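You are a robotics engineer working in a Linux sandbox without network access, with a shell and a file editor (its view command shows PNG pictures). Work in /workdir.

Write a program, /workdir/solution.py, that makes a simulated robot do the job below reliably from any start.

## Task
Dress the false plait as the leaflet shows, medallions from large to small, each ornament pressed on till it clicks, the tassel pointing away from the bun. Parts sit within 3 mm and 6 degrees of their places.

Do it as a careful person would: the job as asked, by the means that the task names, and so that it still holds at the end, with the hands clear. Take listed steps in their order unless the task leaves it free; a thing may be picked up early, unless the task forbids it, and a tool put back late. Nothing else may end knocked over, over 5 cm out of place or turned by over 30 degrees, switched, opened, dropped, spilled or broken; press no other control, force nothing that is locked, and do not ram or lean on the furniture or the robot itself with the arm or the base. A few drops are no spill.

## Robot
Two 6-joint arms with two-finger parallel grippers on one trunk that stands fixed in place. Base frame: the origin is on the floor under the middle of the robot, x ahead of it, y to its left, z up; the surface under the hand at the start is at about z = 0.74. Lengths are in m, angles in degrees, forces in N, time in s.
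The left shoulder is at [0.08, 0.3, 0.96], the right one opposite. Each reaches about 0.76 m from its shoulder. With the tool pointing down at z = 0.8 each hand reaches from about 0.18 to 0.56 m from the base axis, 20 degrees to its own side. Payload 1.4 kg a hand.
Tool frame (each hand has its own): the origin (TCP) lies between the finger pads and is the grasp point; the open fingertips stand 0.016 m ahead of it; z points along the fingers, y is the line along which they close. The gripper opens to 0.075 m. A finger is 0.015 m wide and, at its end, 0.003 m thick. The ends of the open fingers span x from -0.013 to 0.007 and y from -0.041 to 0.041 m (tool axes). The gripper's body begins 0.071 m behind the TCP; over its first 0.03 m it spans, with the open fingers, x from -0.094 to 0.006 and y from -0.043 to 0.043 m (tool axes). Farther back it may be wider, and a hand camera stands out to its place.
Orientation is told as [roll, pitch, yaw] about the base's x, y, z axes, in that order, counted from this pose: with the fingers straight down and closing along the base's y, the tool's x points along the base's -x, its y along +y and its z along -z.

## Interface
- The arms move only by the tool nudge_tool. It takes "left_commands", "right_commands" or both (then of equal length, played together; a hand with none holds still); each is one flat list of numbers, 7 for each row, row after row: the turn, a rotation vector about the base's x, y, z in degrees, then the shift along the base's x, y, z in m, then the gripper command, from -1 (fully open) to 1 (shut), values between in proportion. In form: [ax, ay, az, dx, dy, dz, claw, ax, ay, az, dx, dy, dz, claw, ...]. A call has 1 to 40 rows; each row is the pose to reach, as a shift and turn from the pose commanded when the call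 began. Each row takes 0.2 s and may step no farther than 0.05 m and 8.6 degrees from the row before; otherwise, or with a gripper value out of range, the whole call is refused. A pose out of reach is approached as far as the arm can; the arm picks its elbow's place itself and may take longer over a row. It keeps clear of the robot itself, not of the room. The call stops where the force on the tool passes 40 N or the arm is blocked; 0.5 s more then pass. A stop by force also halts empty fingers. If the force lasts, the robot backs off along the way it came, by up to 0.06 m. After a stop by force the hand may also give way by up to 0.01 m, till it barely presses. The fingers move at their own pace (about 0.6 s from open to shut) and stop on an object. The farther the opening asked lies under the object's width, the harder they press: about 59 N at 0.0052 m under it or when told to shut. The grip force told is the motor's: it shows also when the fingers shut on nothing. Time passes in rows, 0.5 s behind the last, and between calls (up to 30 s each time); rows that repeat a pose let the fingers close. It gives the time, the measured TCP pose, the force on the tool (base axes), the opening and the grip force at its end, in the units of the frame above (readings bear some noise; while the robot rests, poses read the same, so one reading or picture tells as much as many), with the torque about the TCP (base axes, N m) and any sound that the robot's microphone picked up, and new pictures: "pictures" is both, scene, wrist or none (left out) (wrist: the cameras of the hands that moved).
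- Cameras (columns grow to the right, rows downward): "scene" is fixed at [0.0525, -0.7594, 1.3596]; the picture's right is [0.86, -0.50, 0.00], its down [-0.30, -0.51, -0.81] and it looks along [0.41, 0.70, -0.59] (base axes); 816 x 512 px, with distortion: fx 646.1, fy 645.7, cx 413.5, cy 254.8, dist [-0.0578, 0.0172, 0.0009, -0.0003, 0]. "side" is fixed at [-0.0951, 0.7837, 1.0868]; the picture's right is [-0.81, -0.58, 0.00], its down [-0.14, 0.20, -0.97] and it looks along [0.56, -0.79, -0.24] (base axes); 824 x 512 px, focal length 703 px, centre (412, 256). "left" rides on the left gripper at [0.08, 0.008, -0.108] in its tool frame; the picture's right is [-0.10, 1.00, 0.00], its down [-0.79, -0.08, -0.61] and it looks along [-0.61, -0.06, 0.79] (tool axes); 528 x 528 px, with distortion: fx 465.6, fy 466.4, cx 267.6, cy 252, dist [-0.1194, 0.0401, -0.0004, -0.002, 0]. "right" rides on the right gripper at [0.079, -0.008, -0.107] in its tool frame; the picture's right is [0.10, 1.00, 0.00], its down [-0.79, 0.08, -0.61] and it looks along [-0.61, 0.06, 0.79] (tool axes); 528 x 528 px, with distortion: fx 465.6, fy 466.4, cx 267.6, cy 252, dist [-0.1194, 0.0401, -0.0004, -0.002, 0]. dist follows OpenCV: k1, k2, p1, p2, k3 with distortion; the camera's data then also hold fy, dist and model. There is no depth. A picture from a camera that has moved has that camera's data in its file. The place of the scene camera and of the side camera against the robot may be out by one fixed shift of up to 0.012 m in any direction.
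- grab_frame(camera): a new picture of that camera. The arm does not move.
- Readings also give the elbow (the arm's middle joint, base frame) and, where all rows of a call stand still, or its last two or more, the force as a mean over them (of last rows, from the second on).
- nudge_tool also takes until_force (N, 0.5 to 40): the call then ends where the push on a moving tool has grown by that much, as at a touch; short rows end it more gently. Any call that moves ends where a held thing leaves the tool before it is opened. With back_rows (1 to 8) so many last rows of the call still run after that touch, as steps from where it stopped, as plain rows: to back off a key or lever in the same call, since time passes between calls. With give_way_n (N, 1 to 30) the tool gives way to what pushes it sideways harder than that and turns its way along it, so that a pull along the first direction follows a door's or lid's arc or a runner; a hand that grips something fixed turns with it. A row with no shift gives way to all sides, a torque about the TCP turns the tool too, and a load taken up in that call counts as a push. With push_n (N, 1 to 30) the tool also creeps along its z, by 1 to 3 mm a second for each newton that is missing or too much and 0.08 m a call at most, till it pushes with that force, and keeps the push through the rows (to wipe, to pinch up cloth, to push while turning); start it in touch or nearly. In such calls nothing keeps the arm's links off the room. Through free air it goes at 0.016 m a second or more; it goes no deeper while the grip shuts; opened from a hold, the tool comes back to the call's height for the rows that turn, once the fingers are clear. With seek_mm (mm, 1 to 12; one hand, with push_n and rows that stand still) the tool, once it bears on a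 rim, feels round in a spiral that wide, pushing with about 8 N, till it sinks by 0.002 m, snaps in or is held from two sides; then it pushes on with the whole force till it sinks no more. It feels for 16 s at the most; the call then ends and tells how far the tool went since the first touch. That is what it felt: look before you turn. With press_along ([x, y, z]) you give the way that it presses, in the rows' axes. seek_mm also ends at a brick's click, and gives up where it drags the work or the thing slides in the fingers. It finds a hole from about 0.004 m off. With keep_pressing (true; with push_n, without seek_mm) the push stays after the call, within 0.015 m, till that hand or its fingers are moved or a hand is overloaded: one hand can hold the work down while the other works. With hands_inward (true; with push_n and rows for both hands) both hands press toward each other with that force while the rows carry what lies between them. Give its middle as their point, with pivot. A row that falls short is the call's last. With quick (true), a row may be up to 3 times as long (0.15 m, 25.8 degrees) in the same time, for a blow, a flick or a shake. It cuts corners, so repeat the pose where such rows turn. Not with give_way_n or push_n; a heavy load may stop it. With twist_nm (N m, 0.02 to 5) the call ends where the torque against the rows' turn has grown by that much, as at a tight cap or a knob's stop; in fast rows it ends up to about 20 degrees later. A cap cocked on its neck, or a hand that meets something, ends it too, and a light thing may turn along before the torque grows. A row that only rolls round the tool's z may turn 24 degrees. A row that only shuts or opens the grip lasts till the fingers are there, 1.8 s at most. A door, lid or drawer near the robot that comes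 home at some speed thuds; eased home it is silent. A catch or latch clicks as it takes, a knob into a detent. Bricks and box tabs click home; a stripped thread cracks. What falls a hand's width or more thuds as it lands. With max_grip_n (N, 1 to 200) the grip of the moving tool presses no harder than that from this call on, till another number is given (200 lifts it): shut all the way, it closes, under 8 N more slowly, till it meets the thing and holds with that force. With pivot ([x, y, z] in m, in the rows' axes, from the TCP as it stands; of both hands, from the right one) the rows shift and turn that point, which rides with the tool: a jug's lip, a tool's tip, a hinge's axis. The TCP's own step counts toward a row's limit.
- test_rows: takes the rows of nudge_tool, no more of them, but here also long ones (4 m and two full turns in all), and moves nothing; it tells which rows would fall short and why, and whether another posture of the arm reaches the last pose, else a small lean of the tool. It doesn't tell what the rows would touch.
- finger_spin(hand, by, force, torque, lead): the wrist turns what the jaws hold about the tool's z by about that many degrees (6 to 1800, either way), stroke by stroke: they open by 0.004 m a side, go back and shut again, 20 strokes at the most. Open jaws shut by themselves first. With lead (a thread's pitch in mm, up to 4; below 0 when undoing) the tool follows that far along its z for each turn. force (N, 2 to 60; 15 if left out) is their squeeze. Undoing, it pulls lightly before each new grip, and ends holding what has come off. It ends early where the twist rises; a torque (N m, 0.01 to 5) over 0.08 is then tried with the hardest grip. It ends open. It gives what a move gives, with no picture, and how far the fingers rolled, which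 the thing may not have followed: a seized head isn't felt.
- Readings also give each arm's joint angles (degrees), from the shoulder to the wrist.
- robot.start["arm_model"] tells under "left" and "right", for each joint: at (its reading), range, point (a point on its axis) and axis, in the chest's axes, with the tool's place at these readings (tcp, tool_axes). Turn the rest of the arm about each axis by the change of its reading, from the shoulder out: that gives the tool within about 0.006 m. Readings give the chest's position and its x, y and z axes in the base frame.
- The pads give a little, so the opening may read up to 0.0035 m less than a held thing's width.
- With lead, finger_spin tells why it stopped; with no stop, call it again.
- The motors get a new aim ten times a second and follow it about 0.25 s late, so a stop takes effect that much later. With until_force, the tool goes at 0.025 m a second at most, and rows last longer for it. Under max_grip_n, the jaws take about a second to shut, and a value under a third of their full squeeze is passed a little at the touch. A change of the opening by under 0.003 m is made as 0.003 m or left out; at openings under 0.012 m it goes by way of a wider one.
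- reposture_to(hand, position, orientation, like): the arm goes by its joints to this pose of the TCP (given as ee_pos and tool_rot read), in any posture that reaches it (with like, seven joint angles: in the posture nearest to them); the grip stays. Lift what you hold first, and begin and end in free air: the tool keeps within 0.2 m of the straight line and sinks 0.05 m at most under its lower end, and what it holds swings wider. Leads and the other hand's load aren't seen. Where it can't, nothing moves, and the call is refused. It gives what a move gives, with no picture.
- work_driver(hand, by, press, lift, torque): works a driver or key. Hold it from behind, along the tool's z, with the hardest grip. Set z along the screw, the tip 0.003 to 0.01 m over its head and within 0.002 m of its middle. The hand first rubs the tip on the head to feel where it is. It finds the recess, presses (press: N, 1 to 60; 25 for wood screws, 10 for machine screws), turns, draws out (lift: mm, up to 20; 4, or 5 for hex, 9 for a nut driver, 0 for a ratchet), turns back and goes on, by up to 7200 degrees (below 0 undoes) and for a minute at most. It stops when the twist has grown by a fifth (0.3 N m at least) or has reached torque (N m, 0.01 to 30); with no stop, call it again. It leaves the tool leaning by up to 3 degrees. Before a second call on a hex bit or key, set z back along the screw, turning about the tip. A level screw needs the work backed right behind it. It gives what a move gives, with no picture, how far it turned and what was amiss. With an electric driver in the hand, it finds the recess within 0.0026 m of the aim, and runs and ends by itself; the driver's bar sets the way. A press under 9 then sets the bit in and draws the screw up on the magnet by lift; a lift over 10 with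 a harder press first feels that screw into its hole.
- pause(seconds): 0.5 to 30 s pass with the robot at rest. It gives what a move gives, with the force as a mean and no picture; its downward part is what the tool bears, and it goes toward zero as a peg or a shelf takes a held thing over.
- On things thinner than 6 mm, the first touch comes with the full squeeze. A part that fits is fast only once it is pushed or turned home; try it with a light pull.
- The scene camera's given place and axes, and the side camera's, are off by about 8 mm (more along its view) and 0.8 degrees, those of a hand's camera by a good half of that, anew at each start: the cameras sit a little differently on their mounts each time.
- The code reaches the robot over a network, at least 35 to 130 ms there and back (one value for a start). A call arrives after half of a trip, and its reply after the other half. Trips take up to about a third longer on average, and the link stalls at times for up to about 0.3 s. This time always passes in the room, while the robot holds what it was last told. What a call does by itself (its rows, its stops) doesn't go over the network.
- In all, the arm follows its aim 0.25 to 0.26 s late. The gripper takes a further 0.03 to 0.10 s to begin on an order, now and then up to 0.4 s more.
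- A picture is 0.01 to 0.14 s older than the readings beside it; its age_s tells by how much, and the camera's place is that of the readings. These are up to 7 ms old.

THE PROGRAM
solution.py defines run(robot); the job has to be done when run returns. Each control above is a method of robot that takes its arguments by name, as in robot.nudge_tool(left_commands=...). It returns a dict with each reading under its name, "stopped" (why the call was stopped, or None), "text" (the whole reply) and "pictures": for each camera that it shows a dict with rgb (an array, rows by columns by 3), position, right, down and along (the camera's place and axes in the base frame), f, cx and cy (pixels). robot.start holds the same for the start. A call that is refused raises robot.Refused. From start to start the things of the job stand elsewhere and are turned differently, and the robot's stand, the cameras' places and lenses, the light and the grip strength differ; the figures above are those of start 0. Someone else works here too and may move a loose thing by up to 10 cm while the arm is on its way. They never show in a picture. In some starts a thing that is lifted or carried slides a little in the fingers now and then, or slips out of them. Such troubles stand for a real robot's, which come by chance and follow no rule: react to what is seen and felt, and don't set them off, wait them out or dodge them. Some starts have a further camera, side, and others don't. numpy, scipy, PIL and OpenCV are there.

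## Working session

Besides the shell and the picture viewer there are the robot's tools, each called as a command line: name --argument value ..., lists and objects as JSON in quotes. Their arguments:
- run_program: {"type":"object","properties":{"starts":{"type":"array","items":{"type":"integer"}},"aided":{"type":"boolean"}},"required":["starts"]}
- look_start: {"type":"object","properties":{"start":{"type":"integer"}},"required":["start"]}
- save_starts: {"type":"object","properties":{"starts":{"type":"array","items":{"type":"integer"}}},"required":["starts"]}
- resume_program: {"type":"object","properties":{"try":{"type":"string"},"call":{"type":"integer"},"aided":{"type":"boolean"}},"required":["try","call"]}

Start 0 reads:
time_s: 0.0
left_ee_pos: [0.3459, 0.311, 0.962]
left_tool_rot: [1.0, -0.7, -1.4]
left_ft_force: [0.1, -0.9, 0.3]
left_moment: [0.02, 0.03, -0.01]
left_finger_gap: 0.075
left_grip_force: 0.1
left_joint angles: [-1.3, 12.0, 0.0, 95.2, 72.0, 91.0, -2.6]
left_elbow: [0.135, 0.3019, 1.2179]
right_ee_pos: [0.2965, -0.3951, 0.9592]
right_tool_rot: [0.4, 1.9, -0.9]
right_ft_force: [0.5, 0.2, 0.0]
right_moment: [-0.01, 0.02, -0.03]
right_finger_gap: 0.075
right_grip_force: 0.0
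right_joint angles: [-18.7, 7.2, 0.0, 102.0, 72.7, 90.2, -17.8]
right_elbow: [0.11, -0.3171, 1.2221]
chest position: [-0.0002, 0.0001, 0.9601]
chest axes: [[1.0, 0.0, 0.0], [0.0, 1.0, 0.0], [0.0, 0.0, 1.0]]
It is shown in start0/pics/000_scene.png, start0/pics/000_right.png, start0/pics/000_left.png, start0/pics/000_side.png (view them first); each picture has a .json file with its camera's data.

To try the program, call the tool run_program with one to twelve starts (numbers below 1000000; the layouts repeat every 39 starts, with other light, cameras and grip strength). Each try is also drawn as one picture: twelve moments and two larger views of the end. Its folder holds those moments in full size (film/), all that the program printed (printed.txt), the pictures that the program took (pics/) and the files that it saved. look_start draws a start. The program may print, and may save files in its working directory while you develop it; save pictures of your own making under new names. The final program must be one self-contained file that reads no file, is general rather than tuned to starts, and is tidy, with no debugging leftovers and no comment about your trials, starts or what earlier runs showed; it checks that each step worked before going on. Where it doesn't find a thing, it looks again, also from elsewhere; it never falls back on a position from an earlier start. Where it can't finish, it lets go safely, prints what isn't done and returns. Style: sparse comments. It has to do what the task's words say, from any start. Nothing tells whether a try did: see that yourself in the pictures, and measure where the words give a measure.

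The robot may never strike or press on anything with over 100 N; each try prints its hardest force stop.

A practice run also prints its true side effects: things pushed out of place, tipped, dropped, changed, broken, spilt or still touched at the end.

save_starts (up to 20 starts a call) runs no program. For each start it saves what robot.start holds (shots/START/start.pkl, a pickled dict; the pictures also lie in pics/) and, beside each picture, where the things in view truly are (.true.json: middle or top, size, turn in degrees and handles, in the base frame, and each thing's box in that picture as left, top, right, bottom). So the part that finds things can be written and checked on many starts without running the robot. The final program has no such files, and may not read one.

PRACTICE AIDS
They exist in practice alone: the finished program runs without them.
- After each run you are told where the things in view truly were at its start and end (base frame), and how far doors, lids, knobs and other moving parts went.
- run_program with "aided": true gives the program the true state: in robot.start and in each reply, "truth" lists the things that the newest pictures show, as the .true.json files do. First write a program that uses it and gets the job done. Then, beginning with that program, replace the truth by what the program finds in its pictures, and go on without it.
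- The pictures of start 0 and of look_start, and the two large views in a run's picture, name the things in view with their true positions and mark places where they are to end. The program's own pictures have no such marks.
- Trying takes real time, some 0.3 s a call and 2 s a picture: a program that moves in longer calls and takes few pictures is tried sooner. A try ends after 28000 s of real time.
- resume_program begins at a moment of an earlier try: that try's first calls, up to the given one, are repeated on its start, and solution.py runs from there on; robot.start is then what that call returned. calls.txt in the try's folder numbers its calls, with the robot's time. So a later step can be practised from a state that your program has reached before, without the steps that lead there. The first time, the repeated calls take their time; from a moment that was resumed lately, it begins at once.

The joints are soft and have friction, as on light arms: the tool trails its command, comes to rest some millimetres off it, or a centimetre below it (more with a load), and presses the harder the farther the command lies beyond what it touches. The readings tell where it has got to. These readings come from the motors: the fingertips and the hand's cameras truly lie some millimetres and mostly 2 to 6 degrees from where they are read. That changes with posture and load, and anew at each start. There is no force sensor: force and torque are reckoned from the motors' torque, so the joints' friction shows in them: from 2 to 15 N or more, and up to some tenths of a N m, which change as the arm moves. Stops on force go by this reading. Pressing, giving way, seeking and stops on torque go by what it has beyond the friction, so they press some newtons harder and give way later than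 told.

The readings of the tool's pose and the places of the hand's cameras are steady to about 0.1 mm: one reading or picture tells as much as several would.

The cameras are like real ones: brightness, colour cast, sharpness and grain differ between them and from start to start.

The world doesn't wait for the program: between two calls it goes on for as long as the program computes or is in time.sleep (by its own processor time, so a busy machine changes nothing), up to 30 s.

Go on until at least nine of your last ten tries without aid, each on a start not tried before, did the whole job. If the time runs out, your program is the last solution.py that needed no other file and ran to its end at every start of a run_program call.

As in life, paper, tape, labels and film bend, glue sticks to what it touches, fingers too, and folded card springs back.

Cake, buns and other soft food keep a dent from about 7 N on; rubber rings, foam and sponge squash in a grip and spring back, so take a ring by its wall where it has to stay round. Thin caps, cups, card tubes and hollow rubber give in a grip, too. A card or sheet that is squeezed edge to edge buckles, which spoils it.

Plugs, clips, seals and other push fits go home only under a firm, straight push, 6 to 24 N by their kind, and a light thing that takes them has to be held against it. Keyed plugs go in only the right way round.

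```bash
cd /workdir && ls -laR . | head -50 && for f in start0/pics/*.json; do echo $f; cat $f; echo; done; nproc; free -g; python3 -V
```

```text
.:
total 16
drwxr-xr-x  4 agent agent 4096 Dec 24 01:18 .
drwxr-xr-x 22 root  root  4096 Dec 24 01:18 ..
drwxr-xr-x  2 agent agent 4096 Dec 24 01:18 pics
drwxr-xr-x  3 agent agent 4096 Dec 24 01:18 start0

./pics:
total 8
drwxr-xr-x 2 agent agent 4096 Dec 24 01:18 .
drwxr-xr-x 4 agent agent 4096 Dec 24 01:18 ..

./start0:
total 12
drwxr-xr-x 3 agent agent 4096 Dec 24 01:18 .
drwxr-xr-x 4 agent agent 4096 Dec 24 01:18 ..
drwxr-xr-x 2 agent agent 4096 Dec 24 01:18 pics

./start0/pics:
total 1860
drwxr-xr-x 2 agent agent   4096 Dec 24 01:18 .
drwxr-xr-x 3 agent agent   4096 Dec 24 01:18 ..
-rw-r--r-- 1 agent agent    276 Jan  1  1970 000_left.json
-rw-r--r-- 1 agent agent 381359 Jan  1  1970 000_left.png
-rw-r--r-- 1 agent agent    277 Jan  1  1970 000_right.json
-rw-r--r-- 1 agent agent 323321 Jan  1  1970 000_right.png
-rw-r--r-- 1 agent agent    278 Jan  1  1970 000_scene.json
-rw-r--r-- 1 agent agent 536865 Jan  1  1970 000_scene.png
-rw-r--r-- 1 agent agent    200 Jan  1  1970 000_side.json
-rw-r--r-- 1 agent agent 626766 Jan  1  1970 000_side.png
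start0/pics/000_left.json
{"position": [0.2661, 0.319, 1.0686], "right": [0.1225, 0.9923, 0.0178], "down": [0.7765, -0.1069, 0.621], "along": [0.6181, -0.0623, -0.7836], "f": 465.6, "cx": 267.6, "cy": 252.0, "fy": 466.4, "dist": [-0.1194, 0.0401, -0.0004, -0.002, 0], "model": "radial", "age_s": 0.101}
start0/pics/000_right.json
{"position": [0.2209, -0.4027, 1.0689], "right": [-0.0798, 0.9967, 0.0086], "down": [0.808, 0.0596, 0.5862], "along": [0.5837, 0.0538, -0.8101], "f": 465.6, "cx": 267.6, "cy": 252.0, "fy": 466.4, "dist": [-0.1194, 0.0401, -0.0004, -0.002, 0], "model": "radial", "age_s": 0.125}
start0/pics/000_scene.json
{"position": [0.0525, -0.7594, 1.3596], "right": [0.8648, -0.5021, 0.0], "down": [-0.2966, -0.5109, -0.8069], "along": [0.4051, 0.6978, -0.5908], "f": 646.1, "cx": 413.5, "cy": 254.8, "fy": 645.7, "dist": [-0.0578, 0.0172, 0.0009, -0.0003, 0], "model": "radial", "age_s": 0.116}
start0/pics/000_side.json
{"position": [-0.0951, 0.7837, 1.0868], "right": [-0.8148, -0.5798, 0.0], "down": [-0.1396, 0.1961, -0.9706], "along": [0.5628, -0.7908, -0.2407], "f": 703.4, "cx": 412.0, "cy": 256.0, "age_s": 0.125}
2
               total        used        free      shared  buff/cache   available
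Mem:               3           0           3           0           0           3
Swap:              0           0           0
Python 3.13.15
```

View /workdir/start0/pics/000_scene.png

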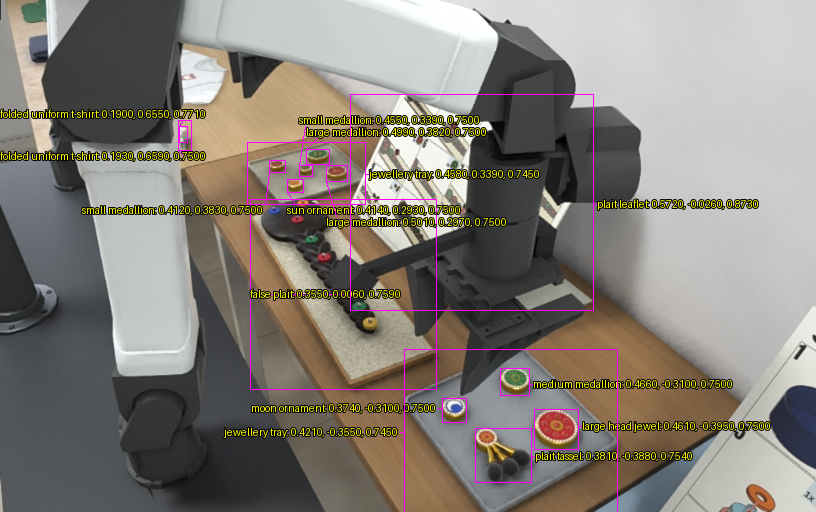

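View /workdir/start0/pics/000_right.png

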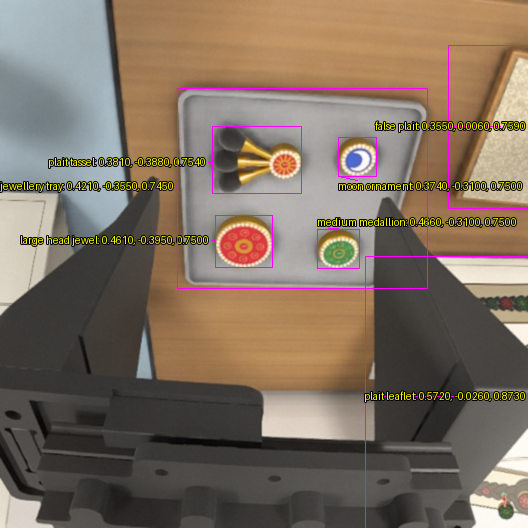

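View /workdir/start0/pics/000_left.png

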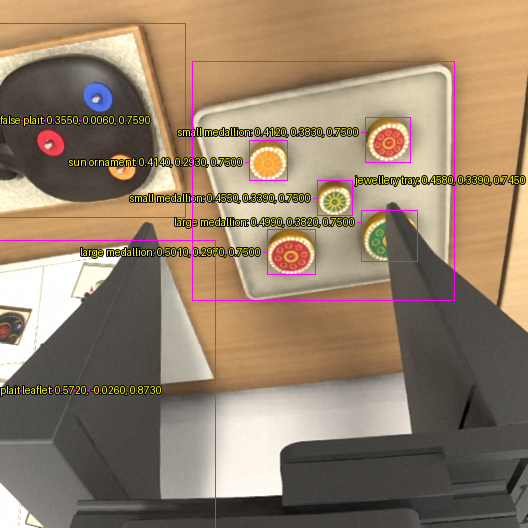

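View /workdir/start0/pics/000_side.png

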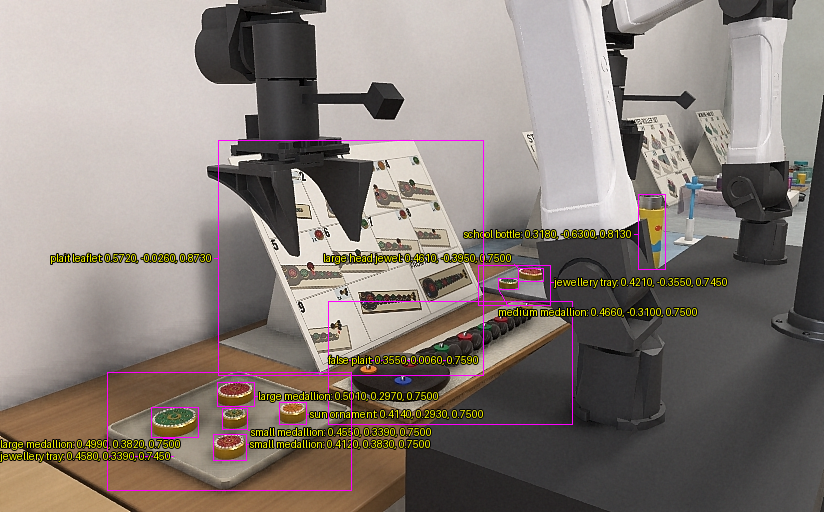

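save_starts --starts '[0,1,2,3,4,5,6,7,8,9,10,11,12,13,14,15,16,17,18,19]'

```text
shots/0: start.pkl, pics/000_scene.true.json, pics/000_right.true.json, pics/000_left.true.json, pics/000_side.true.json
shots/1: start.pkl, pics/000_scene.true.json, pics/000_right.true.json, pics/000_left.true.json, pics/000_side.true.json
shots/2: start.pkl, pics/000_scene.true.json, pics/000_right.true.json, pics/000_left.true.json, pics/000_side.true.json
shots/3: start.pkl, pics/000_scene.true.json, pics/000_right.true.json, pics/000_left.true.json, pics/000_side.true.json
shots/4: start.pkl, pics/000_scene.true.json, pics/000_right.true.json, pics/000_left.true.json, pics/000_side.true.json
shots/5: start.pkl, pics/000_scene.true.json, pics/000_right.true.json, pics/000_left.true.json, pics/000_side.true.json
shots/6: start.pkl, pics/000_scene.true.json, pics/000_right.true.json, pics/000_left.true.json, pics/000_side.true.json
shots/7: start.pkl, pics/000_scene.true.json, pics/000_right.true.json, pics/000_left.true.json, pics/000_side.true.json
shots/8: start.pkl, pics/000_scene.true.json, pics/000_right.true.json, pics/000_left.true.json, pics/000_side.true.json
shots/9: start.pkl, pics/000_scene.true.json, pics/000_right.true.json, pics/000_left.true.json, pics/000_side.true.json
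shots/10: start.pkl, pics/000_scene.true.json, pics/000_right.true.json, pics/000_left.true.json, pics/000_side.true.json
shots/11: start.pkl, pics/000_scene.true.json, pics/000_right.true.json, pics/000_left.true.json, pics/000_side.true.json
shots/12: start.pkl, pics/000_scene.true.json, pics/000_right.true.json, pics/000_left.true.json, pics/000_side.true.json
shots/13: start.pkl, pics/000_scene.true.json, pics/000_right.true.json, pics/000_left.true.json, pics/000_side.true.json
shots/14: start.pkl, pics/000_scene.true.json, pics/000_right.true.json, pics/000_left.true.json, pics/000_side.true.json
shots/15: start.pkl, pics/000_scene.true.json, pics/000_right.true.json, pics/000_left.true.json, pics/000_side.true.json
shots/16: start.pkl, pics/000_scene.true.json, pics/000_right.true.json, pics/000_left.true.json, pics/000_side.true.json
shots/17: start.pkl, pics/000_scene.true.json, pics/000_right.true.json, pics/000_left.true.json, pics/000_side.true.json
shots/18: start.pkl, pics/000_scene.true.json, pics/000_right.true.json, pics/000_left.true.json, pics/000_side.true.json
shots/19: start.pkl, pics/000_scene.true.json, pics/000_right.true.json, pics/000_left.true.json, pics/000_side.true.json
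```

look_start --start 1

```text
time_s: 0.0
left_ee_pos: [0.3123, 0.1104, 0.9639]
left_tool_rot: [-1.6, -0.4, -0.9]
left_ft_force: [-0.2, -1.0, -1.0]
left_moment: [-0.04, -0.02, 0.0]
left_finger_gap: 0.075
left_grip_force: 0.2
left_joint angles: [32.1, 16.6, 0.0, 89.1, 73.1, 88.8, 31.2]
left_elbow: [0.141, 0.2491, 1.2129]
right_ee_pos: [0.267, -0.4553, 0.9962]
right_tool_rot: [-0.6, 0.8, -0.9]
right_ft_force: [-0.2, 0.7, -0.3]
right_moment: [0.01, -0.03, 0.02]
right_finger_gap: 0.075
right_grip_force: 0.1
right_joint angles: [-31.3, 5.5, 0.0, 95.3, 79.6, 90.9, -30.4]
right_elbow: [0.099, -0.3241, 1.2232]
chest position: [0.0001, -0.0001, 0.96]
chest axes: [[1.0, 0.0, 0.0], [0.0, 1.0, 0.0], [0.0, 0.0, 1.0]]
pictures: runs/002_start1/pics/000_scene.png, runs/002_start1/pics/000_right.png, runs/002_start1/pics/000_left.png, runs/002_start1/pics/000_side.png
```

```bash
cd /workdir && ls shots/0 shots/0/pics; for c in scene left right side; do echo $c; cat shots/0/pics/000_$c.true.json; echo; done; python3 -c "
import pickle
d=pickle.load(open('shots/0/start.pkl','rb'))
for k,v in d.items():
    if k=='pictures':
        for c,p in v.items():
            print(c,{a:(b if a!='rgb' else b.shape) for a,b in p.items()})
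    else: print(k,':',v)
"; pip list 2>/dev/null
```

```text
shots/0:
pics
start.pkl

shots/0/pics:
000_left.json
000_left.png
000_left.true.json
000_right.json
000_right.png
000_right.true.json
000_scene.json
000_scene.png
000_scene.true.json
000_side.json
000_side.png
000_side.true.json
scene
{"time_s": 0.0, "things": [{"name": "false plait", "centre": [0.355, 0.006, 0.759], "size": [0.44, 0.125, 0.038], "yaw": -93.0, "tilt": 0, "foot_top_z": [0.74, 0.778], "box": [250, 199, 436, 389]}, {"name": "large head jewel", "centre": [0.461, -0.395, 0.75], "size": [0.05, 0.05, 0.011], "yaw": -90.0, "tilt": 0, "foot_top_z": [0.745, 0.756], "box": [534, 409, 578, 449]}, {"name": "sun ornament", "centre": [0.414, 0.293, 0.75], "size": [0.029, 0.029, 0.011], "yaw": -89.0, "tilt": 0, "foot_top_z": [0.745, 0.756], "box": [287, 179, 303, 192]}, {"name": "moon ornament", "centre": [0.374, -0.31, 0.75], "size": [0.029, 0.029, 0.011], "yaw": -90.0, "tilt": 0, "foot_top_z": [0.745, 0.756], "box": [442, 398, 466, 422]}, {"name": "large medallion", "centre": [0.499, 0.382, 0.75], "size": [0.046, 0.046, 0.011], "yaw": -89.0, "tilt": 0, "foot_top_z": [0.745, 0.756], "box": [306, 149, 329, 164]}, {"name": "large medallion", "centre": [0.501, 0.297, 0.75], "size": [0.041, 0.041, 0.011], "yaw": -89.0, "tilt": 0, "foot_top_z": [0.745, 0.756], "box": [326, 165, 347, 181]}, {"name": "medium medallion", "centre": [0.466, -0.31, 0.75], "size": [0.036, 0.036, 0.011], "yaw": -90.0, "tilt": 0, "foot_top_z": [0.745, 0.756], "box": [500, 368, 529, 395]}, {"name": "small medallion", "centre": [0.412, 0.383, 0.75], "size": [0.031, 0.031, 0.011], "yaw": -89.0, "tilt": 0, "foot_top_z": [0.745, 0.756], "box": [269, 160, 285, 172]}, {"name": "small medallion", "centre": [0.455, 0.339, 0.75], "size": [0.026, 0.026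, 0.011], "yaw": -89.0, "tilt": 0, "foot_top_z": [0.745, 0.756], "box": [299, 165, 312, 176]}, {"name": "plait tassel", "centre": [0.381, -0.388, 0.754], "size": [0.068, 0.055, 0.018], "yaw": -90.0, "tilt": 0, "foot_top_z": [0.745, 0.763], "box": [475, 428, 531, 482]}, {"name": "jewellery tray", "centre": [0.458, 0.339, 0.745], "size": [0.185, 0.185, 0.011], "yaw": -89.0, "tilt": 0, "foot_top_z": [0.74, 0.751], "box": [247, 142, 365, 204]}, {"name": "jewellery tray", "centre": [0.421, -0.355, 0.745], "size": [0.185, 0.185, 0.011], "yaw": -90.0, "tilt": 0, "foot_top_z": [0.74, 0.751], "box": [404, 349, 617, 517]}, {"name": "school bottle", "centre": [0.318, -0.63, 0.813], "size": [0.056, 0.056, 0.146], "yaw": -90.0, "tilt": 0, "foot_top_z": [0.74, 0.886]}, {"name": "plait leaflet", "centre": [0.572, -0.026, 0.873], "size": [0.42, 0.193, 0.265], "yaw": -90.0, "tilt": 0, "foot_top_z": [0.74, 1.005], "box": [350, 94, 593, 310]}, {"name": "folded uniform t-shirt", "centre": [0.19, 0.655, 0.771], "size": [0.189, 0.229, 0.021], "yaw": -89.0, "tilt": 0, "foot_top_z": [0.758, 0.783], "box": [179, 126, 187, 142]}, {"name": "folded uniform t-shirt", "centre": [0.193, 0.659, 0.75], "size": [0.189, 0.229, 0.021], "yaw": -91.0, "tilt": 0, "foot_top_z": [0.738, 0.762], "box": [178, 120, 191, 150]}]}
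left
{"time_s": 0.0, "things": [{"name": "false plait", "centre": [0.355, 0.006, 0.759], "size": [0.44, 0.125, 0.038], "yaw": -93.0, "tilt": 0, "foot_top_z": [0.74, 0.778], "box": [-19, 23, 185, 217]}, {"name": "large head jewel", "centre": [0.461, -0.395, 0.75], "size": [0.05, 0.05, 0.011], "yaw": -90.0, "tilt": 0, "foot_top_z": [0.745, 0.756]}, {"name": "sun ornament", "centre": [0.414, 0.293, 0.75], "size": [0.029, 0.029, 0.011], "yaw": -89.0, "tilt": 0, "foot_top_z": [0.745, 0.756], "box": [249, 140, 287, 180]}, {"name": "moon ornament", "centre": [0.374, -0.31, 0.75], "size": [0.029, 0.029, 0.011], "yaw": -90.0, "tilt": 0, "foot_top_z": [0.745, 0.756]}, {"name": "large medallion", "centre": [0.499, 0.382, 0.75], "size": [0.046, 0.046, 0.011], "yaw": -89.0, "tilt": 0, "foot_top_z": [0.745, 0.756], "box": [361, 210, 417, 261]}, {"name": "large medallion", "centre": [0.501, 0.297, 0.75], "size": [0.041, 0.041, 0.011], "yaw": -89.0, "tilt": 0, "foot_top_z": [0.745, 0.756], "box": [267, 229, 315, 274]}, {"name": "medium medallion", "centre": [0.466, -0.31, 0.75], "size": [0.036, 0.036, 0.011], "yaw": -90.0, "tilt": 0, "foot_top_z": [0.745, 0.756]}, {"name": "small medallion", "centre": [0.412, 0.383, 0.75], "size": [0.031, 0.031, 0.011], "yaw": -89.0, "tilt": 0, "foot_top_z": [0.745, 0.756], "box": [365, 117, 410, 162]}, {"name": "small medallion", "centre": [0.455, 0.339, 0.75], "size": [0.026, 0.026, 0.011], "yaw": -89.0, "tilt": 0, "foot_top_z": [0.745, 0.756], "box": [317, 180, 352, 215]}, {"name": "plait tassel", "centre": [0.381, -0.388, 0.754], "size": [0.068, 0.055, 0.018], "yaw": -90.0, "tilt": 0, "foot_top_z": [0.745, 0.763]}, {"name": "jewellery tray", "centre": [0.458, 0.339, 0.745], "size": [0.185, 0.185, 0.011], "yaw": -89.0, "tilt": 0, "foot_top_z": [0.74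, 0.751], "box": [192, 61, 454, 300]}, {"name": "jewellery tray", "centre": [0.421, -0.355, 0.745], "size": [0.185, 0.185, 0.011], "yaw": -90.0, "tilt": 0, "foot_top_z": [0.74, 0.751]}, {"name": "school bottle", "centre": [0.318, -0.63, 0.813], "size": [0.056, 0.056, 0.146], "yaw": -90.0, "tilt": 0, "foot_top_z": [0.74, 0.886]}, {"name": "plait leaflet", "centre": [0.572, -0.026, 0.873], "size": [0.42, 0.193, 0.265], "yaw": -90.0, "tilt": 0, "foot_top_z": [0.74, 1.005], "box": [-19, 240, 215, 537]}, {"name": "folded uniform t-shirt", "centre": [0.19, 0.655, 0.771], "size": [0.189, 0.229, 0.021], "yaw": -89.0, "tilt": 0, "foot_top_z": [0.758, 0.783]}, {"name": "folded uniform t-shirt", "centre": [0.193, 0.659, 0.75], "size": [0.189, 0.229, 0.021], "yaw": -91.0, "tilt": 0, "foot_top_z": [0.738, 0.762]}]}
right
{"time_s": 0.0, "things": [{"name": "false plait", "centre": [0.355, 0.006, 0.759], "size": [0.44, 0.125, 0.038], "yaw": -93.0, "tilt": 0, "foot_top_z": [0.74, 0.778], "box": [448, 45, 552, 208]}, {"name": "large head jewel", "centre": [0.461, -0.395, 0.75], "size": [0.05, 0.05, 0.011], "yaw": -90.0, "tilt": 0, "foot_top_z": [0.745, 0.756], "box": [215, 215, 272, 267]}, {"name": "sun ornament", "centre": [0.414, 0.293, 0.75], "size": [0.029, 0.029, 0.011], "yaw": -89.0, "tilt": 0, "foot_top_z": [0.745, 0.756]}, {"name": "moon ornament", "centre": [0.374, -0.31, 0.75], "size": [0.029, 0.029, 0.011], "yaw": -90.0, "tilt": 0, "foot_top_z": [0.745, 0.756], "box": [338, 137, 376, 176]}, {"name": "large medallion", "centre": [0.499, 0.382, 0.75], "size": [0.046, 0.046, 0.011], "yaw": -89.0, "tilt": 0, "foot_top_z": [0.745, 0.756]}, {"name": "large medallion", "centre": [0.501, 0.297, 0.75], "size": [0.041, 0.041, 0.011], "yaw": -89.0, "tilt": 0, "foot_top_z": [0.745, 0.756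]}, {"name": "medium medallion", "centre": [0.466, -0.31, 0.75], "size": [0.036, 0.036, 0.011], "yaw": -90.0, "tilt": 0, "foot_top_z": [0.745, 0.756], "box": [317, 229, 359, 268]}, {"name": "small medallion", "centre": [0.412, 0.383, 0.75], "size": [0.031, 0.031, 0.011], "yaw": -89.0, "tilt": 0, "foot_top_z": [0.745, 0.756]}, {"name": "small medallion", "centre": [0.455, 0.339, 0.75], "size": [0.026, 0.026, 0.011], "yaw": -89.0, "tilt": 0, "foot_top_z": [0.745, 0.756]}, {"name": "plait tassel", "centre": [0.381, -0.388, 0.754], "size": [0.068, 0.055, 0.018], "yaw": -90.0, "tilt": 0, "foot_top_z": [0.745, 0.763], "box": [212, 126, 301, 193]}, {"name": "jewellery tray", "centre": [0.458, 0.339, 0.745], "size": [0.185, 0.185, 0.011], "yaw": -89.0, "tilt": 0, "foot_top_z": [0.74, 0.751]}, {"name": "jewellery tray", "centre": [0.421, -0.355, 0.745], "size": [0.185, 0.185, 0.011], "yaw": -90.0, "tilt": 0, "foot_top_z": [0.74, 0.751], "box": [177, 88, 427, 288]}, {"name": "school bottle", "centre": [0.318, -0.63, 0.813], "size": [0.056, 0.056, 0.146], "yaw": -90.0, "tilt": 0, "foot_top_z": [0.74, 0.886]}, {"name": "plait leaflet", "centre": [0.572, -0.026, 0.873], "size": [0.42, 0.193, 0.265], "yaw": -90.0, "tilt": 0, "foot_top_z": [0.74, 1.005], "box": [365, 256, 552, 536]}, {"name": "folded uniform t-shirt", "centre": [0.19, 0.655, 0.771], "size": [0.189, 0.229, 0.021], "yaw": -89.0, "tilt": 0, "foot_top_z": [0.758, 0.783]}, {"name": "folded uniform t-shirt", "centre": [0.193, 0.659, 0.75], "size": [0.189, 0.229, 0.021], "yaw": -91.0, "tilt": 0, "foot_top_z": [0.738, 0.762]}]}
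side
{"time_s": 0.0, "things": [{"name": "false plait", "centre": [0.355, 0.006, 0.759], "size": [0.44, 0.125, 0.038], "yaw": -93.0, "tilt": 0, "foot_top_z": [0.74, 0.778], "box": [328, 301, 572, 424]}, {"name": "large head jewel", "centre": [0.461, -0.395, 0.75], "size": [0.05, 0.05, 0.011], "yaw": -90.0, "tilt": 0, "foot_top_z": [0.745, 0.756], "box": [518, 268, 543, 281]}, {"name": "sun ornament", "centre": [0.414, 0.293, 0.75], "size": [0.029, 0.029, 0.011], "yaw": -89.0, "tilt": 0, "foot_top_z": [0.745, 0.756], "box": [279, 402, 306, 424]}, {"name": "moon ornament", "centre": [0.374, -0.31, 0.75], "size": [0.029, 0.029, 0.011], "yaw": -90.0, "tilt": 0, "foot_top_z": [0.745, 0.756]}, {"name": "large medallion", "centre": [0.499, 0.382, 0.75], "size": [0.046, 0.046, 0.011], "yaw": -89.0, "tilt": 0, "foot_top_z": [0.745, 0.756], "box": [151, 407, 198, 437]}, {"name": "large medallion", "centre": [0.501, 0.297, 0.75], "size": [0.041, 0.041, 0.011], "yaw": -89.0, "tilt": 0, "foot_top_z": [0.745, 0.756], "box": [217, 382, 254, 406]}, {"name": "medium medallion", "centre": [0.466, -0.31, 0.75], "size": [0.036, 0.036, 0.011], "yaw": -90.0, "tilt": 0, "foot_top_z": [0.745, 0.756], "box": [498, 278, 518, 289]}, {"name": "small medallion", "centre": [0.412, 0.383, 0.75], "size": [0.031, 0.031, 0.011], "yaw": -89.0, "tilt": 0, "foot_top_z": [0.745, 0.756], "box": [213, 434, 246, 460]}, {"name": "small medallion", "centre": [0.455, 0.339, 0.75], "size": [0.026, 0.026, 0.011], "yaw": -89.0, "tilt": 0, "foot_top_z": [0.745, 0.756], "box": [222, 408, 247, 429]}, {"name": "plait tassel", "centre": [0.381, -0.388, 0.754], "size": [0.068, 0.055, 0.018], "yaw": -90.0, "tilt": 0, "foot_top_z": [0.745, 0.763]}, {"name": "jewellery tray", "centre": [0.458, 0.339, 0.745], "size": [0.185, 0.185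, 0.011], "yaw": -89.0, "tilt": 0, "foot_top_z": [0.74, 0.751], "box": [107, 372, 351, 490]}, {"name": "jewellery tray", "centre": [0.421, -0.355, 0.745], "size": [0.185, 0.185, 0.011], "yaw": -90.0, "tilt": 0, "foot_top_z": [0.74, 0.751], "box": [478, 265, 550, 305]}, {"name": "school bottle", "centre": [0.318, -0.63, 0.813], "size": [0.056, 0.056, 0.146], "yaw": -90.0, "tilt": 0, "foot_top_z": [0.74, 0.886], "box": [638, 194, 665, 269]}, {"name": "plait leaflet", "centre": [0.572, -0.026, 0.873], "size": [0.42, 0.193, 0.265], "yaw": -90.0, "tilt": 0, "foot_top_z": [0.74, 1.005], "box": [218, 140, 483, 375]}, {"name": "folded uniform t-shirt", "centre": [0.19, 0.655, 0.771], "size": [0.189, 0.229, 0.021], "yaw": -89.0, "tilt": 0, "foot_top_z": [0.758, 0.783]}, {"name": "folded uniform t-shirt", "centre": [0.193, 0.659, 0.75], "size": [0.189, 0.229, 0.021], "yaw": -91.0, "tilt": 0, "foot_top_z": [0.738, 0.762]}]}
stopped : None
text : time_s: 0.0
left_ee_pos: [0.3459, 0.311, 0.962]
left_tool_rot: [1.0, -0.7, -1.4]
left_ft_force: [0.1, -0.9, 0.3]
left_moment: [0.02, 0.03, -0.01]
left_finger_gap: 0.075
left_grip_force: 0.1
left_joint angles: [-1.3, 12.0, 0.0, 95.2, 72.0, 91.0, -2.6]
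left_elbow: [0.135, 0.3019, 1.2179]
right_ee_pos: [0.2965, -0.3951, 0.9592]
right_tool_rot: [0.4, 1.9, -0.9]
right_ft_force: [0.5, 0.2, 0.0]
right_moment: [-0.01, 0.02, -0.03]
right_finger_gap: 0.075
right_grip_force: 0.0
right_joint angles: [-18.7, 7.2, 0.0, 102.0, 72.7, 90.2, -17.8]
right_elbow: [0.11, -0.3171, 1.2221]
chest position: [-0.0002, 0.0001, 0.9601]
chest axes: [[1.0, 0.0, 0.0], [0.0, 1.0, 0.0], [0.0, 0.0, 1.0]]
time_s : 0.0
left_ee_pos : [0.3459, 0.311, 0.962]
left_tool_rot : [1.0, -0.7, -1.4]
left_ft_force : [0.1, -0.9, 0.3]
left_moment : [0.02, 0.03, -0.01]
left_finger_gap : 0.075
left_grip_force : 0.1
left_joint angles : [-1.3, 12.0, 0.0, 95.2, 72.0, 91.0, -2.6]
left_elbow : [0.135, 0.3019, 1.2179]
right_ee_pos : [0.2965, -0.3951, 0.9592]
right_tool_rot : [0.4, 1.9, -0.9]
right_ft_force : [0.5, 0.2, 0.0]
right_moment : [-0.01, 0.02, -0.03]
right_finger_gap : 0.075
right_grip_force : 0.0
right_joint angles : [-18.7, 7.2, 0.0, 102.0, 72.7, 90.2, -17.8]
right_elbow : [0.11, -0.3171, 1.2221]
chest position : [-0.0002, 0.0001, 0.9601]
chest axes : [[1.0, 0.0, 0.0], [0.0, 1.0, 0.0], [0.0, 0.0, 1.0]]
scene {'position': array([ 0.0525, -0.7594,  1.3596]), 'right': array([ 0.8648, -0.5021,  0.    ]), 'down': array([-0.2966, -0.5109, -0.8069]), 'along': array([ 0.4051,  0.6978, -0.5908]), 'f': 646.1, 'cx': 413.5, 'cy': 254.8, 'fy': 645.7, 'dist': array([-0.0578,  0.0172,  0.0009, -0.0003,  0.    ]), 'model': 'radial', 'age_s': 0.116, 'rgb': (512, 816, 3)}
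right {'position': array([ 0.2209, -0.4027,  1.0689]), 'right': array([-0.0798,  0.9967,  0.0086]), 'down': array([0.808 , 0.0596, 0.5862]), 'along': array([ 0.5837,  0.0538, -0.8101]), 'f': 465.6, 'cx': 267.6, 'cy': 252.0, 'fy': 466.4, 'dist': array([-0.1194,  0.0401, -0.0004, -0.002 ,  0.    ]), 'model': 'radial', 'age_s': 0.125, 'rgb': (528, 528, 3)}
left {'position': array([0.2661, 0.319 , 1.0686]), 'right': array([0.1225, 0.9923, 0.0178]), 'down': array([ 0.7765, -0.1069,  0.621 ]), 'along': array([ 0.6181, -0.0623, -0.7836]), 'f': 465.6, 'cx': 267.6, 'cy': 252.0, 'fy': 466.4, 'dist': array([-0.1194,  0.0401, -0.0004, -0.002 ,  0.    ]), 'model': 'radial', 'age_s': 0.101, 'rgb': (528, 528, 3)}
side {'position': array([-0.0951,  0.7837,  1.0868]), 'right': array([-0.8148, -0.5798,  0.    ]), 'down': array([-0.1396,  0.1961, -0.9706]), 'along': array([ 0.5628, -0.7908, -0.2407]), 'f': 703.4, 'cx': 412.0, 'cy': 256.0, 'age_s': 0.125, 'rgb': (512, 824, 3)}
arm_model : {'left': {'at': [-1.28, 12.03, 0.0, 95.22, 71.98, 90.97, -2.65], 'range': [[-148.0, 173.0], [-88.0, 118.0], [0.0, 0.0], [2.0, 175.0], [-88.0, 88.0], [2.0, 178.0], [-118.0, 118.0]], 'point': [[0.06, 0.3, -0.0409], [0.08, 0.3004, 0.0], [0.08, 0.3004, 0.0], [0.135, 0.3017, 0.2582], [0.3867, 0.3073, 0.2428], [0.4272, 0.3082, 0.1694], [0.3882, 0.3079, 0.1336]], 'axis': [[0.0, 0.0, -1.0], [-0.0223, 0.9998, 0.0], [0.0, 0.0, 0.0], [-0.0223, 0.9998, 0.0], [-0.0223, 0.9998, 0.0], [0.9997, 0.0223, 0.0135], [-0.0131, -0.0173, 0.9998]], 'slides': [False, False, False, False, False, False, False], 'tcp': [0.3459, 0.3112, 0.002], 'tool_axes': [[-0.9996, 0.0239, -0.0127], [0.0237, 0.9996, 0.0176], [0.0131, 0.0173, -0.9998]]}, 'right': {'at': [-18.75, 7.23, 0.0, 101.97, 72.71, 90.23, -17.83], 'range': [[-148.0, 173.0], [-88.0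, 118.0], [0.0, 0.0], [2.0, 175.0], [-88.0, 88.0], [2.0, 178.0], [-118.0, 118.0]], 'point': [[0.06, -0.3, -0.0409], [0.0789, -0.3064, 0.0], [0.0789, -0.3064, 0.0], [0.1104, -0.3171, 0.2619], [0.3482, -0.3978, 0.238], [0.3832, -0.4097, 0.1627], [0.3447, -0.3968, 0.1288]], 'axis': [[0.0, 0.0, 1.0], [0.3214, 0.9469, 0.0], [0.0, 0.0, 0.0], [0.3214, 0.9469, 0.0], [0.3214, 0.9469, 0.0], [-0.9464, 0.3213, 0.0333], [-0.0329, 0.0069, -0.9994]], 'slides': [False, False, False, False, False, False, False], 'tcp': [0.2964, -0.3952, -0.0007], 'tool_axes': [[-0.9993, 0.0158, 0.033], [0.0161, 0.9999, 0.0064], [-0.0329, 0.0069, -0.9994]]}}
```

View /workdir/runs/002_start1/pics/000_scene.png

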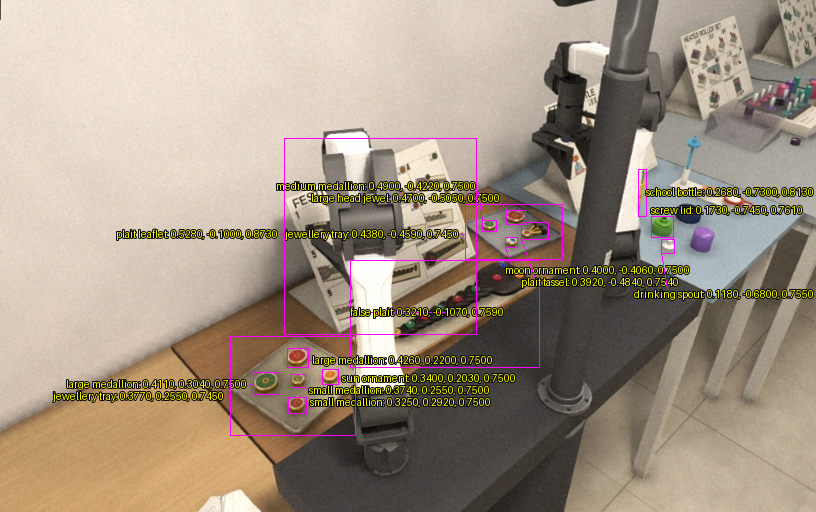

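View /workdir/runs/002_start1/pics/000_left.png

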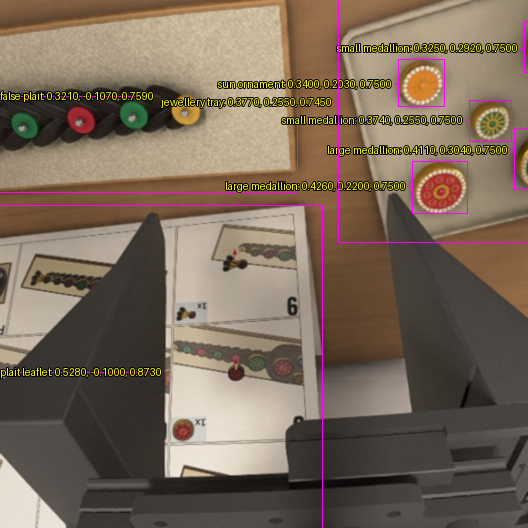

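View /workdir/runs/002_start1/pics/000_side.png

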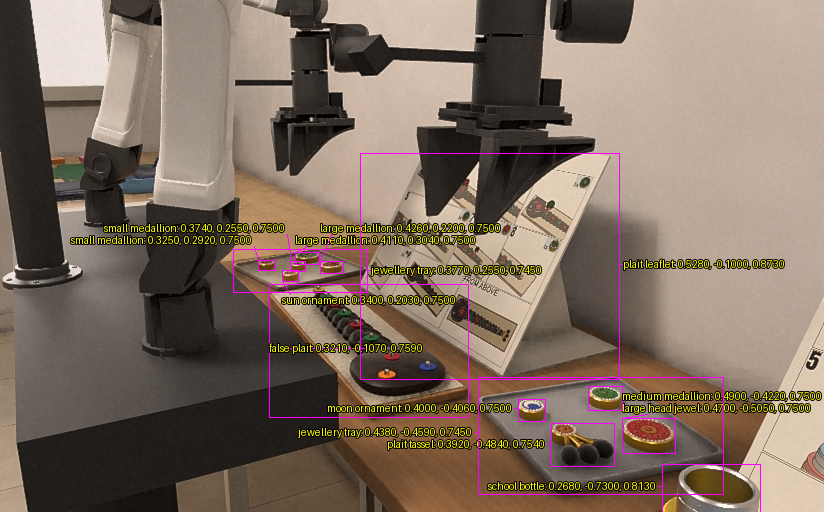

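save_starts --starts '[20,21,22,23,24,25,26,27,28,29,30,31,32,33,34,35,36,37,38,39]'

```text
shots/20: start.pkl, pics/000_scene.true.json, pics/000_right.true.json, pics/000_left.true.json, pics/000_side.true.json
shots/21: start.pkl, pics/000_scene.true.json, pics/000_right.true.json, pics/000_left.true.json, pics/000_side.true.json
shots/22: start.pkl, pics/000_scene.true.json, pics/000_right.true.json, pics/000_left.true.json, pics/000_side.true.json
shots/23: start.pkl, pics/000_scene.true.json, pics/000_right.true.json, pics/000_left.true.json, pics/000_side.true.json
shots/24: start.pkl, pics/000_scene.true.json, pics/000_right.true.json, pics/000_left.true.json, pics/000_side.true.json
shots/25: start.pkl, pics/000_scene.true.json, pics/000_right.true.json, pics/000_left.true.json, pics/000_side.true.json
shots/26: start.pkl, pics/000_scene.true.json, pics/000_right.true.json, pics/000_left.true.json, pics/000_side.true.json
shots/27: start.pkl, pics/000_scene.true.json, pics/000_right.true.json, pics/000_left.true.json, pics/000_side.true.json
shots/28: start.pkl, pics/000_scene.true.json, pics/000_right.true.json, pics/000_left.true.json, pics/000_side.true.json
shots/29: start.pkl, pics/000_scene.true.json, pics/000_right.true.json, pics/000_left.true.json, pics/000_side.true.json
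shots/30: start.pkl, pics/000_scene.true.json, pics/000_right.true.json, pics/000_left.true.json, pics/000_side.true.json
shots/31: start.pkl, pics/000_scene.true.json, pics/000_right.true.json, pics/000_left.true.json, pics/000_side.true.json
shots/32: start.pkl, pics/000_scene.true.json, pics/000_right.true.json, pics/000_left.true.json, pics/000_side.true.json
shots/33: start.pkl, pics/000_scene.true.json, pics/000_right.true.json, pics/000_left.true.json, pics/000_side.true.json
shots/34: start.pkl, pics/000_scene.true.json, pics/000_right.true.json, pics/000_left.true.json, pics/000_side.true.json
shots/35: start.pkl, pics/000_scene.true.json, pics/000_right.true.json, pics/000_left.true.json, pics/000_side.true.json
shots/36: start.pkl, pics/000_scene.true.json, pics/000_right.true.json, pics/000_left.true.json, pics/000_side.true.json
shots/37: start.pkl, pics/000_scene.true.json, pics/000_right.true.json, pics/000_left.true.json, pics/000_side.true.json
shots/38: start.pkl, pics/000_scene.true.json, pics/000_right.true.json, pics/000_left.true.json, pics/000_side.true.json
shots/39: start.pkl, pics/000_scene.true.json, pics/000_right.true.json, pics/000_left.true.json, pics/000_side.true.json
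```

```bash
cd /workdir && mkdir -p dev && cat > dev/tab.py <<'E'
import json,pickle,numpy as np
for s in range(40):
    t=json.load(open(f'shots/{s}/pics/000_scene.true.json'))['things']
    d=pickle.load(open(f'shots/{s}/start.pkl','rb'))
    g=lambda n:[x for x in t if x['name']==n]
    p=g('false plait')[0]; l=g('plait leaflet')[0]; tr=g('jewellery tray')
    print(s,'plait',p['centre'],p['yaw'],p['size'],'leaf',l['centre'][:2],l['yaw'],'trays',[(x['centre'][:2],x['yaw']) for x in tr],'tassel',[(x['centre'][:2],x['yaw']) for x in g('plait tassel')], list(d['pictures']))
print()
for s in range(40):
    t=json.load(open(f'shots/{s}/pics/000_scene.true.json'))['things']
    d=pickle.load(open(f'shots/{s}/start.pkl','rb'))
    print(s,' '.join(f"{x['name'].split()[0][:3]}{int(x['size'][0]*1000)}:{x['centre'][0]:.2f},{x['centre'][1]:.2f}" for x in t if any(k in x['name'] for k in ('medallion','ornament','jewel ','head','tassel'))), d['left_ee_pos'], d['right_ee_pos'])
E
python3 dev/tab.py; python3 -c "
import cv2,scipy,numpy,PIL;print(cv2.__version__,scipy.__version__,numpy.__version__,PIL.__version__)"; python3 -c "import matplotlib" ; python3 -c "import sklearn"; python3 -c "import mujoco"; which gcc g++
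```

```text
0 plait [0.355, 0.006, 0.759] -93.0 [0.44, 0.125, 0.038] leaf [0.572, -0.026] -90.0 trays [([0.458, 0.339], -89.0), ([0.421, -0.355], -90.0)] tassel [([0.381, -0.388], -90.0)] ['scene', 'right', 'left', 'side']
1 plait [0.321, -0.107, 0.759] 86.0 [0.44, 0.125, 0.038] leaf [0.528, -0.1] -90.0 trays [([0.377, 0.255], -80.0), ([0.438, -0.459], -100.0)] tassel [([0.392, -0.484], -100.0)] ['scene', 'right', 'left', 'side']
2 plait [0.421, -0.013, 0.759] -94.0 [0.44, 0.125, 0.038] leaf [0.627, 0.019] -87.0 trays [([0.456, -0.37], -91.0), ([0.434, 0.362], -81.0)] tassel [([0.416, -0.402], -91.0)] ['scene', 'right', 'left', 'side']
3 plait [0.45, -0.147, 0.759] -89.0 [0.44, 0.125, 0.038] leaf [0.639, -0.172] -91.0 trays [([0.458, 0.199], -78.0), ([0.451, -0.504], -92.0)] tassel [([0.41, -0.536], -92.0)] ['scene', 'right', 'left', 'side']
4.12.0 1.16.1 2.3.5 12.3.0Traceback (most recent call last):
  File "/workdir/dev/tab.py", line 6, in <module>
    p=g('false plait')[0]; l=g('plait leaflet')[0]; tr=g('jewellery tray')
                             ~~~~~~~~~~~~~~~~~~^^^
IndexError: list index out of range
Traceback (most recent call last):
  File "<string>", line 1, in <module>
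    import matplotlib
ModuleNotFoundError: No module named 'matplotlib'
Traceback (most recent call last):
  File "<string>", line 1, in <module>
    import sklearn
ModuleNotFoundError: No module named 'sklearn'
which: no gcc in (/usr/local/sbin:/usr/local/bin:/usr/sbin:/usr/bin:/sbin:/bin)
which: no g++ in (/usr/local/sbin:/usr/local/bin:/usr/sbin:/usr/bin:/sbin:/bin)
```

```bash
cd /workdir && cat > dev/mont.py <<'E'
import pickle,cv2,numpy as np,sys
def mont(ims,cols,w=None):
    h=max(i.shape[0] for i in ims); W=max(i.shape[1] for i in ims)
    rows=(len(ims)+cols-1)//cols
    M=np.zeros((rows*h,cols*W,3),np.uint8)
    for k,i in enumerate(ims):
        M[k//cols*h:k//cols*h+i.shape[0],k%cols*W:k%cols*W+i.shape[1]]=i
    return M
if __name__=='__main__':
    for cam in ('scene','side'):
        ims=[]
        for s in range(12):
            d=pickle.load(open(f'shots/{s}/start.pkl','rb'))
            im=d['pictures'][cam]['rgb'][:,:,::-1].copy() if cam in d['pictures'] else np.zeros((512,816,3),np.uint8)
            im=cv2.resize(im,None,fx=.75,fy=.75,interpolation=cv2.INTER_AREA)
            cv2.putText(im,str(s),(5,25),0,.8,(0,255,255),2)
            ims.append(im)
        cv2.imwrite(f'dev/m_{cam}.png',mont(ims,3))
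E
python3 dev/mont.py
```

```text
(no output)
```

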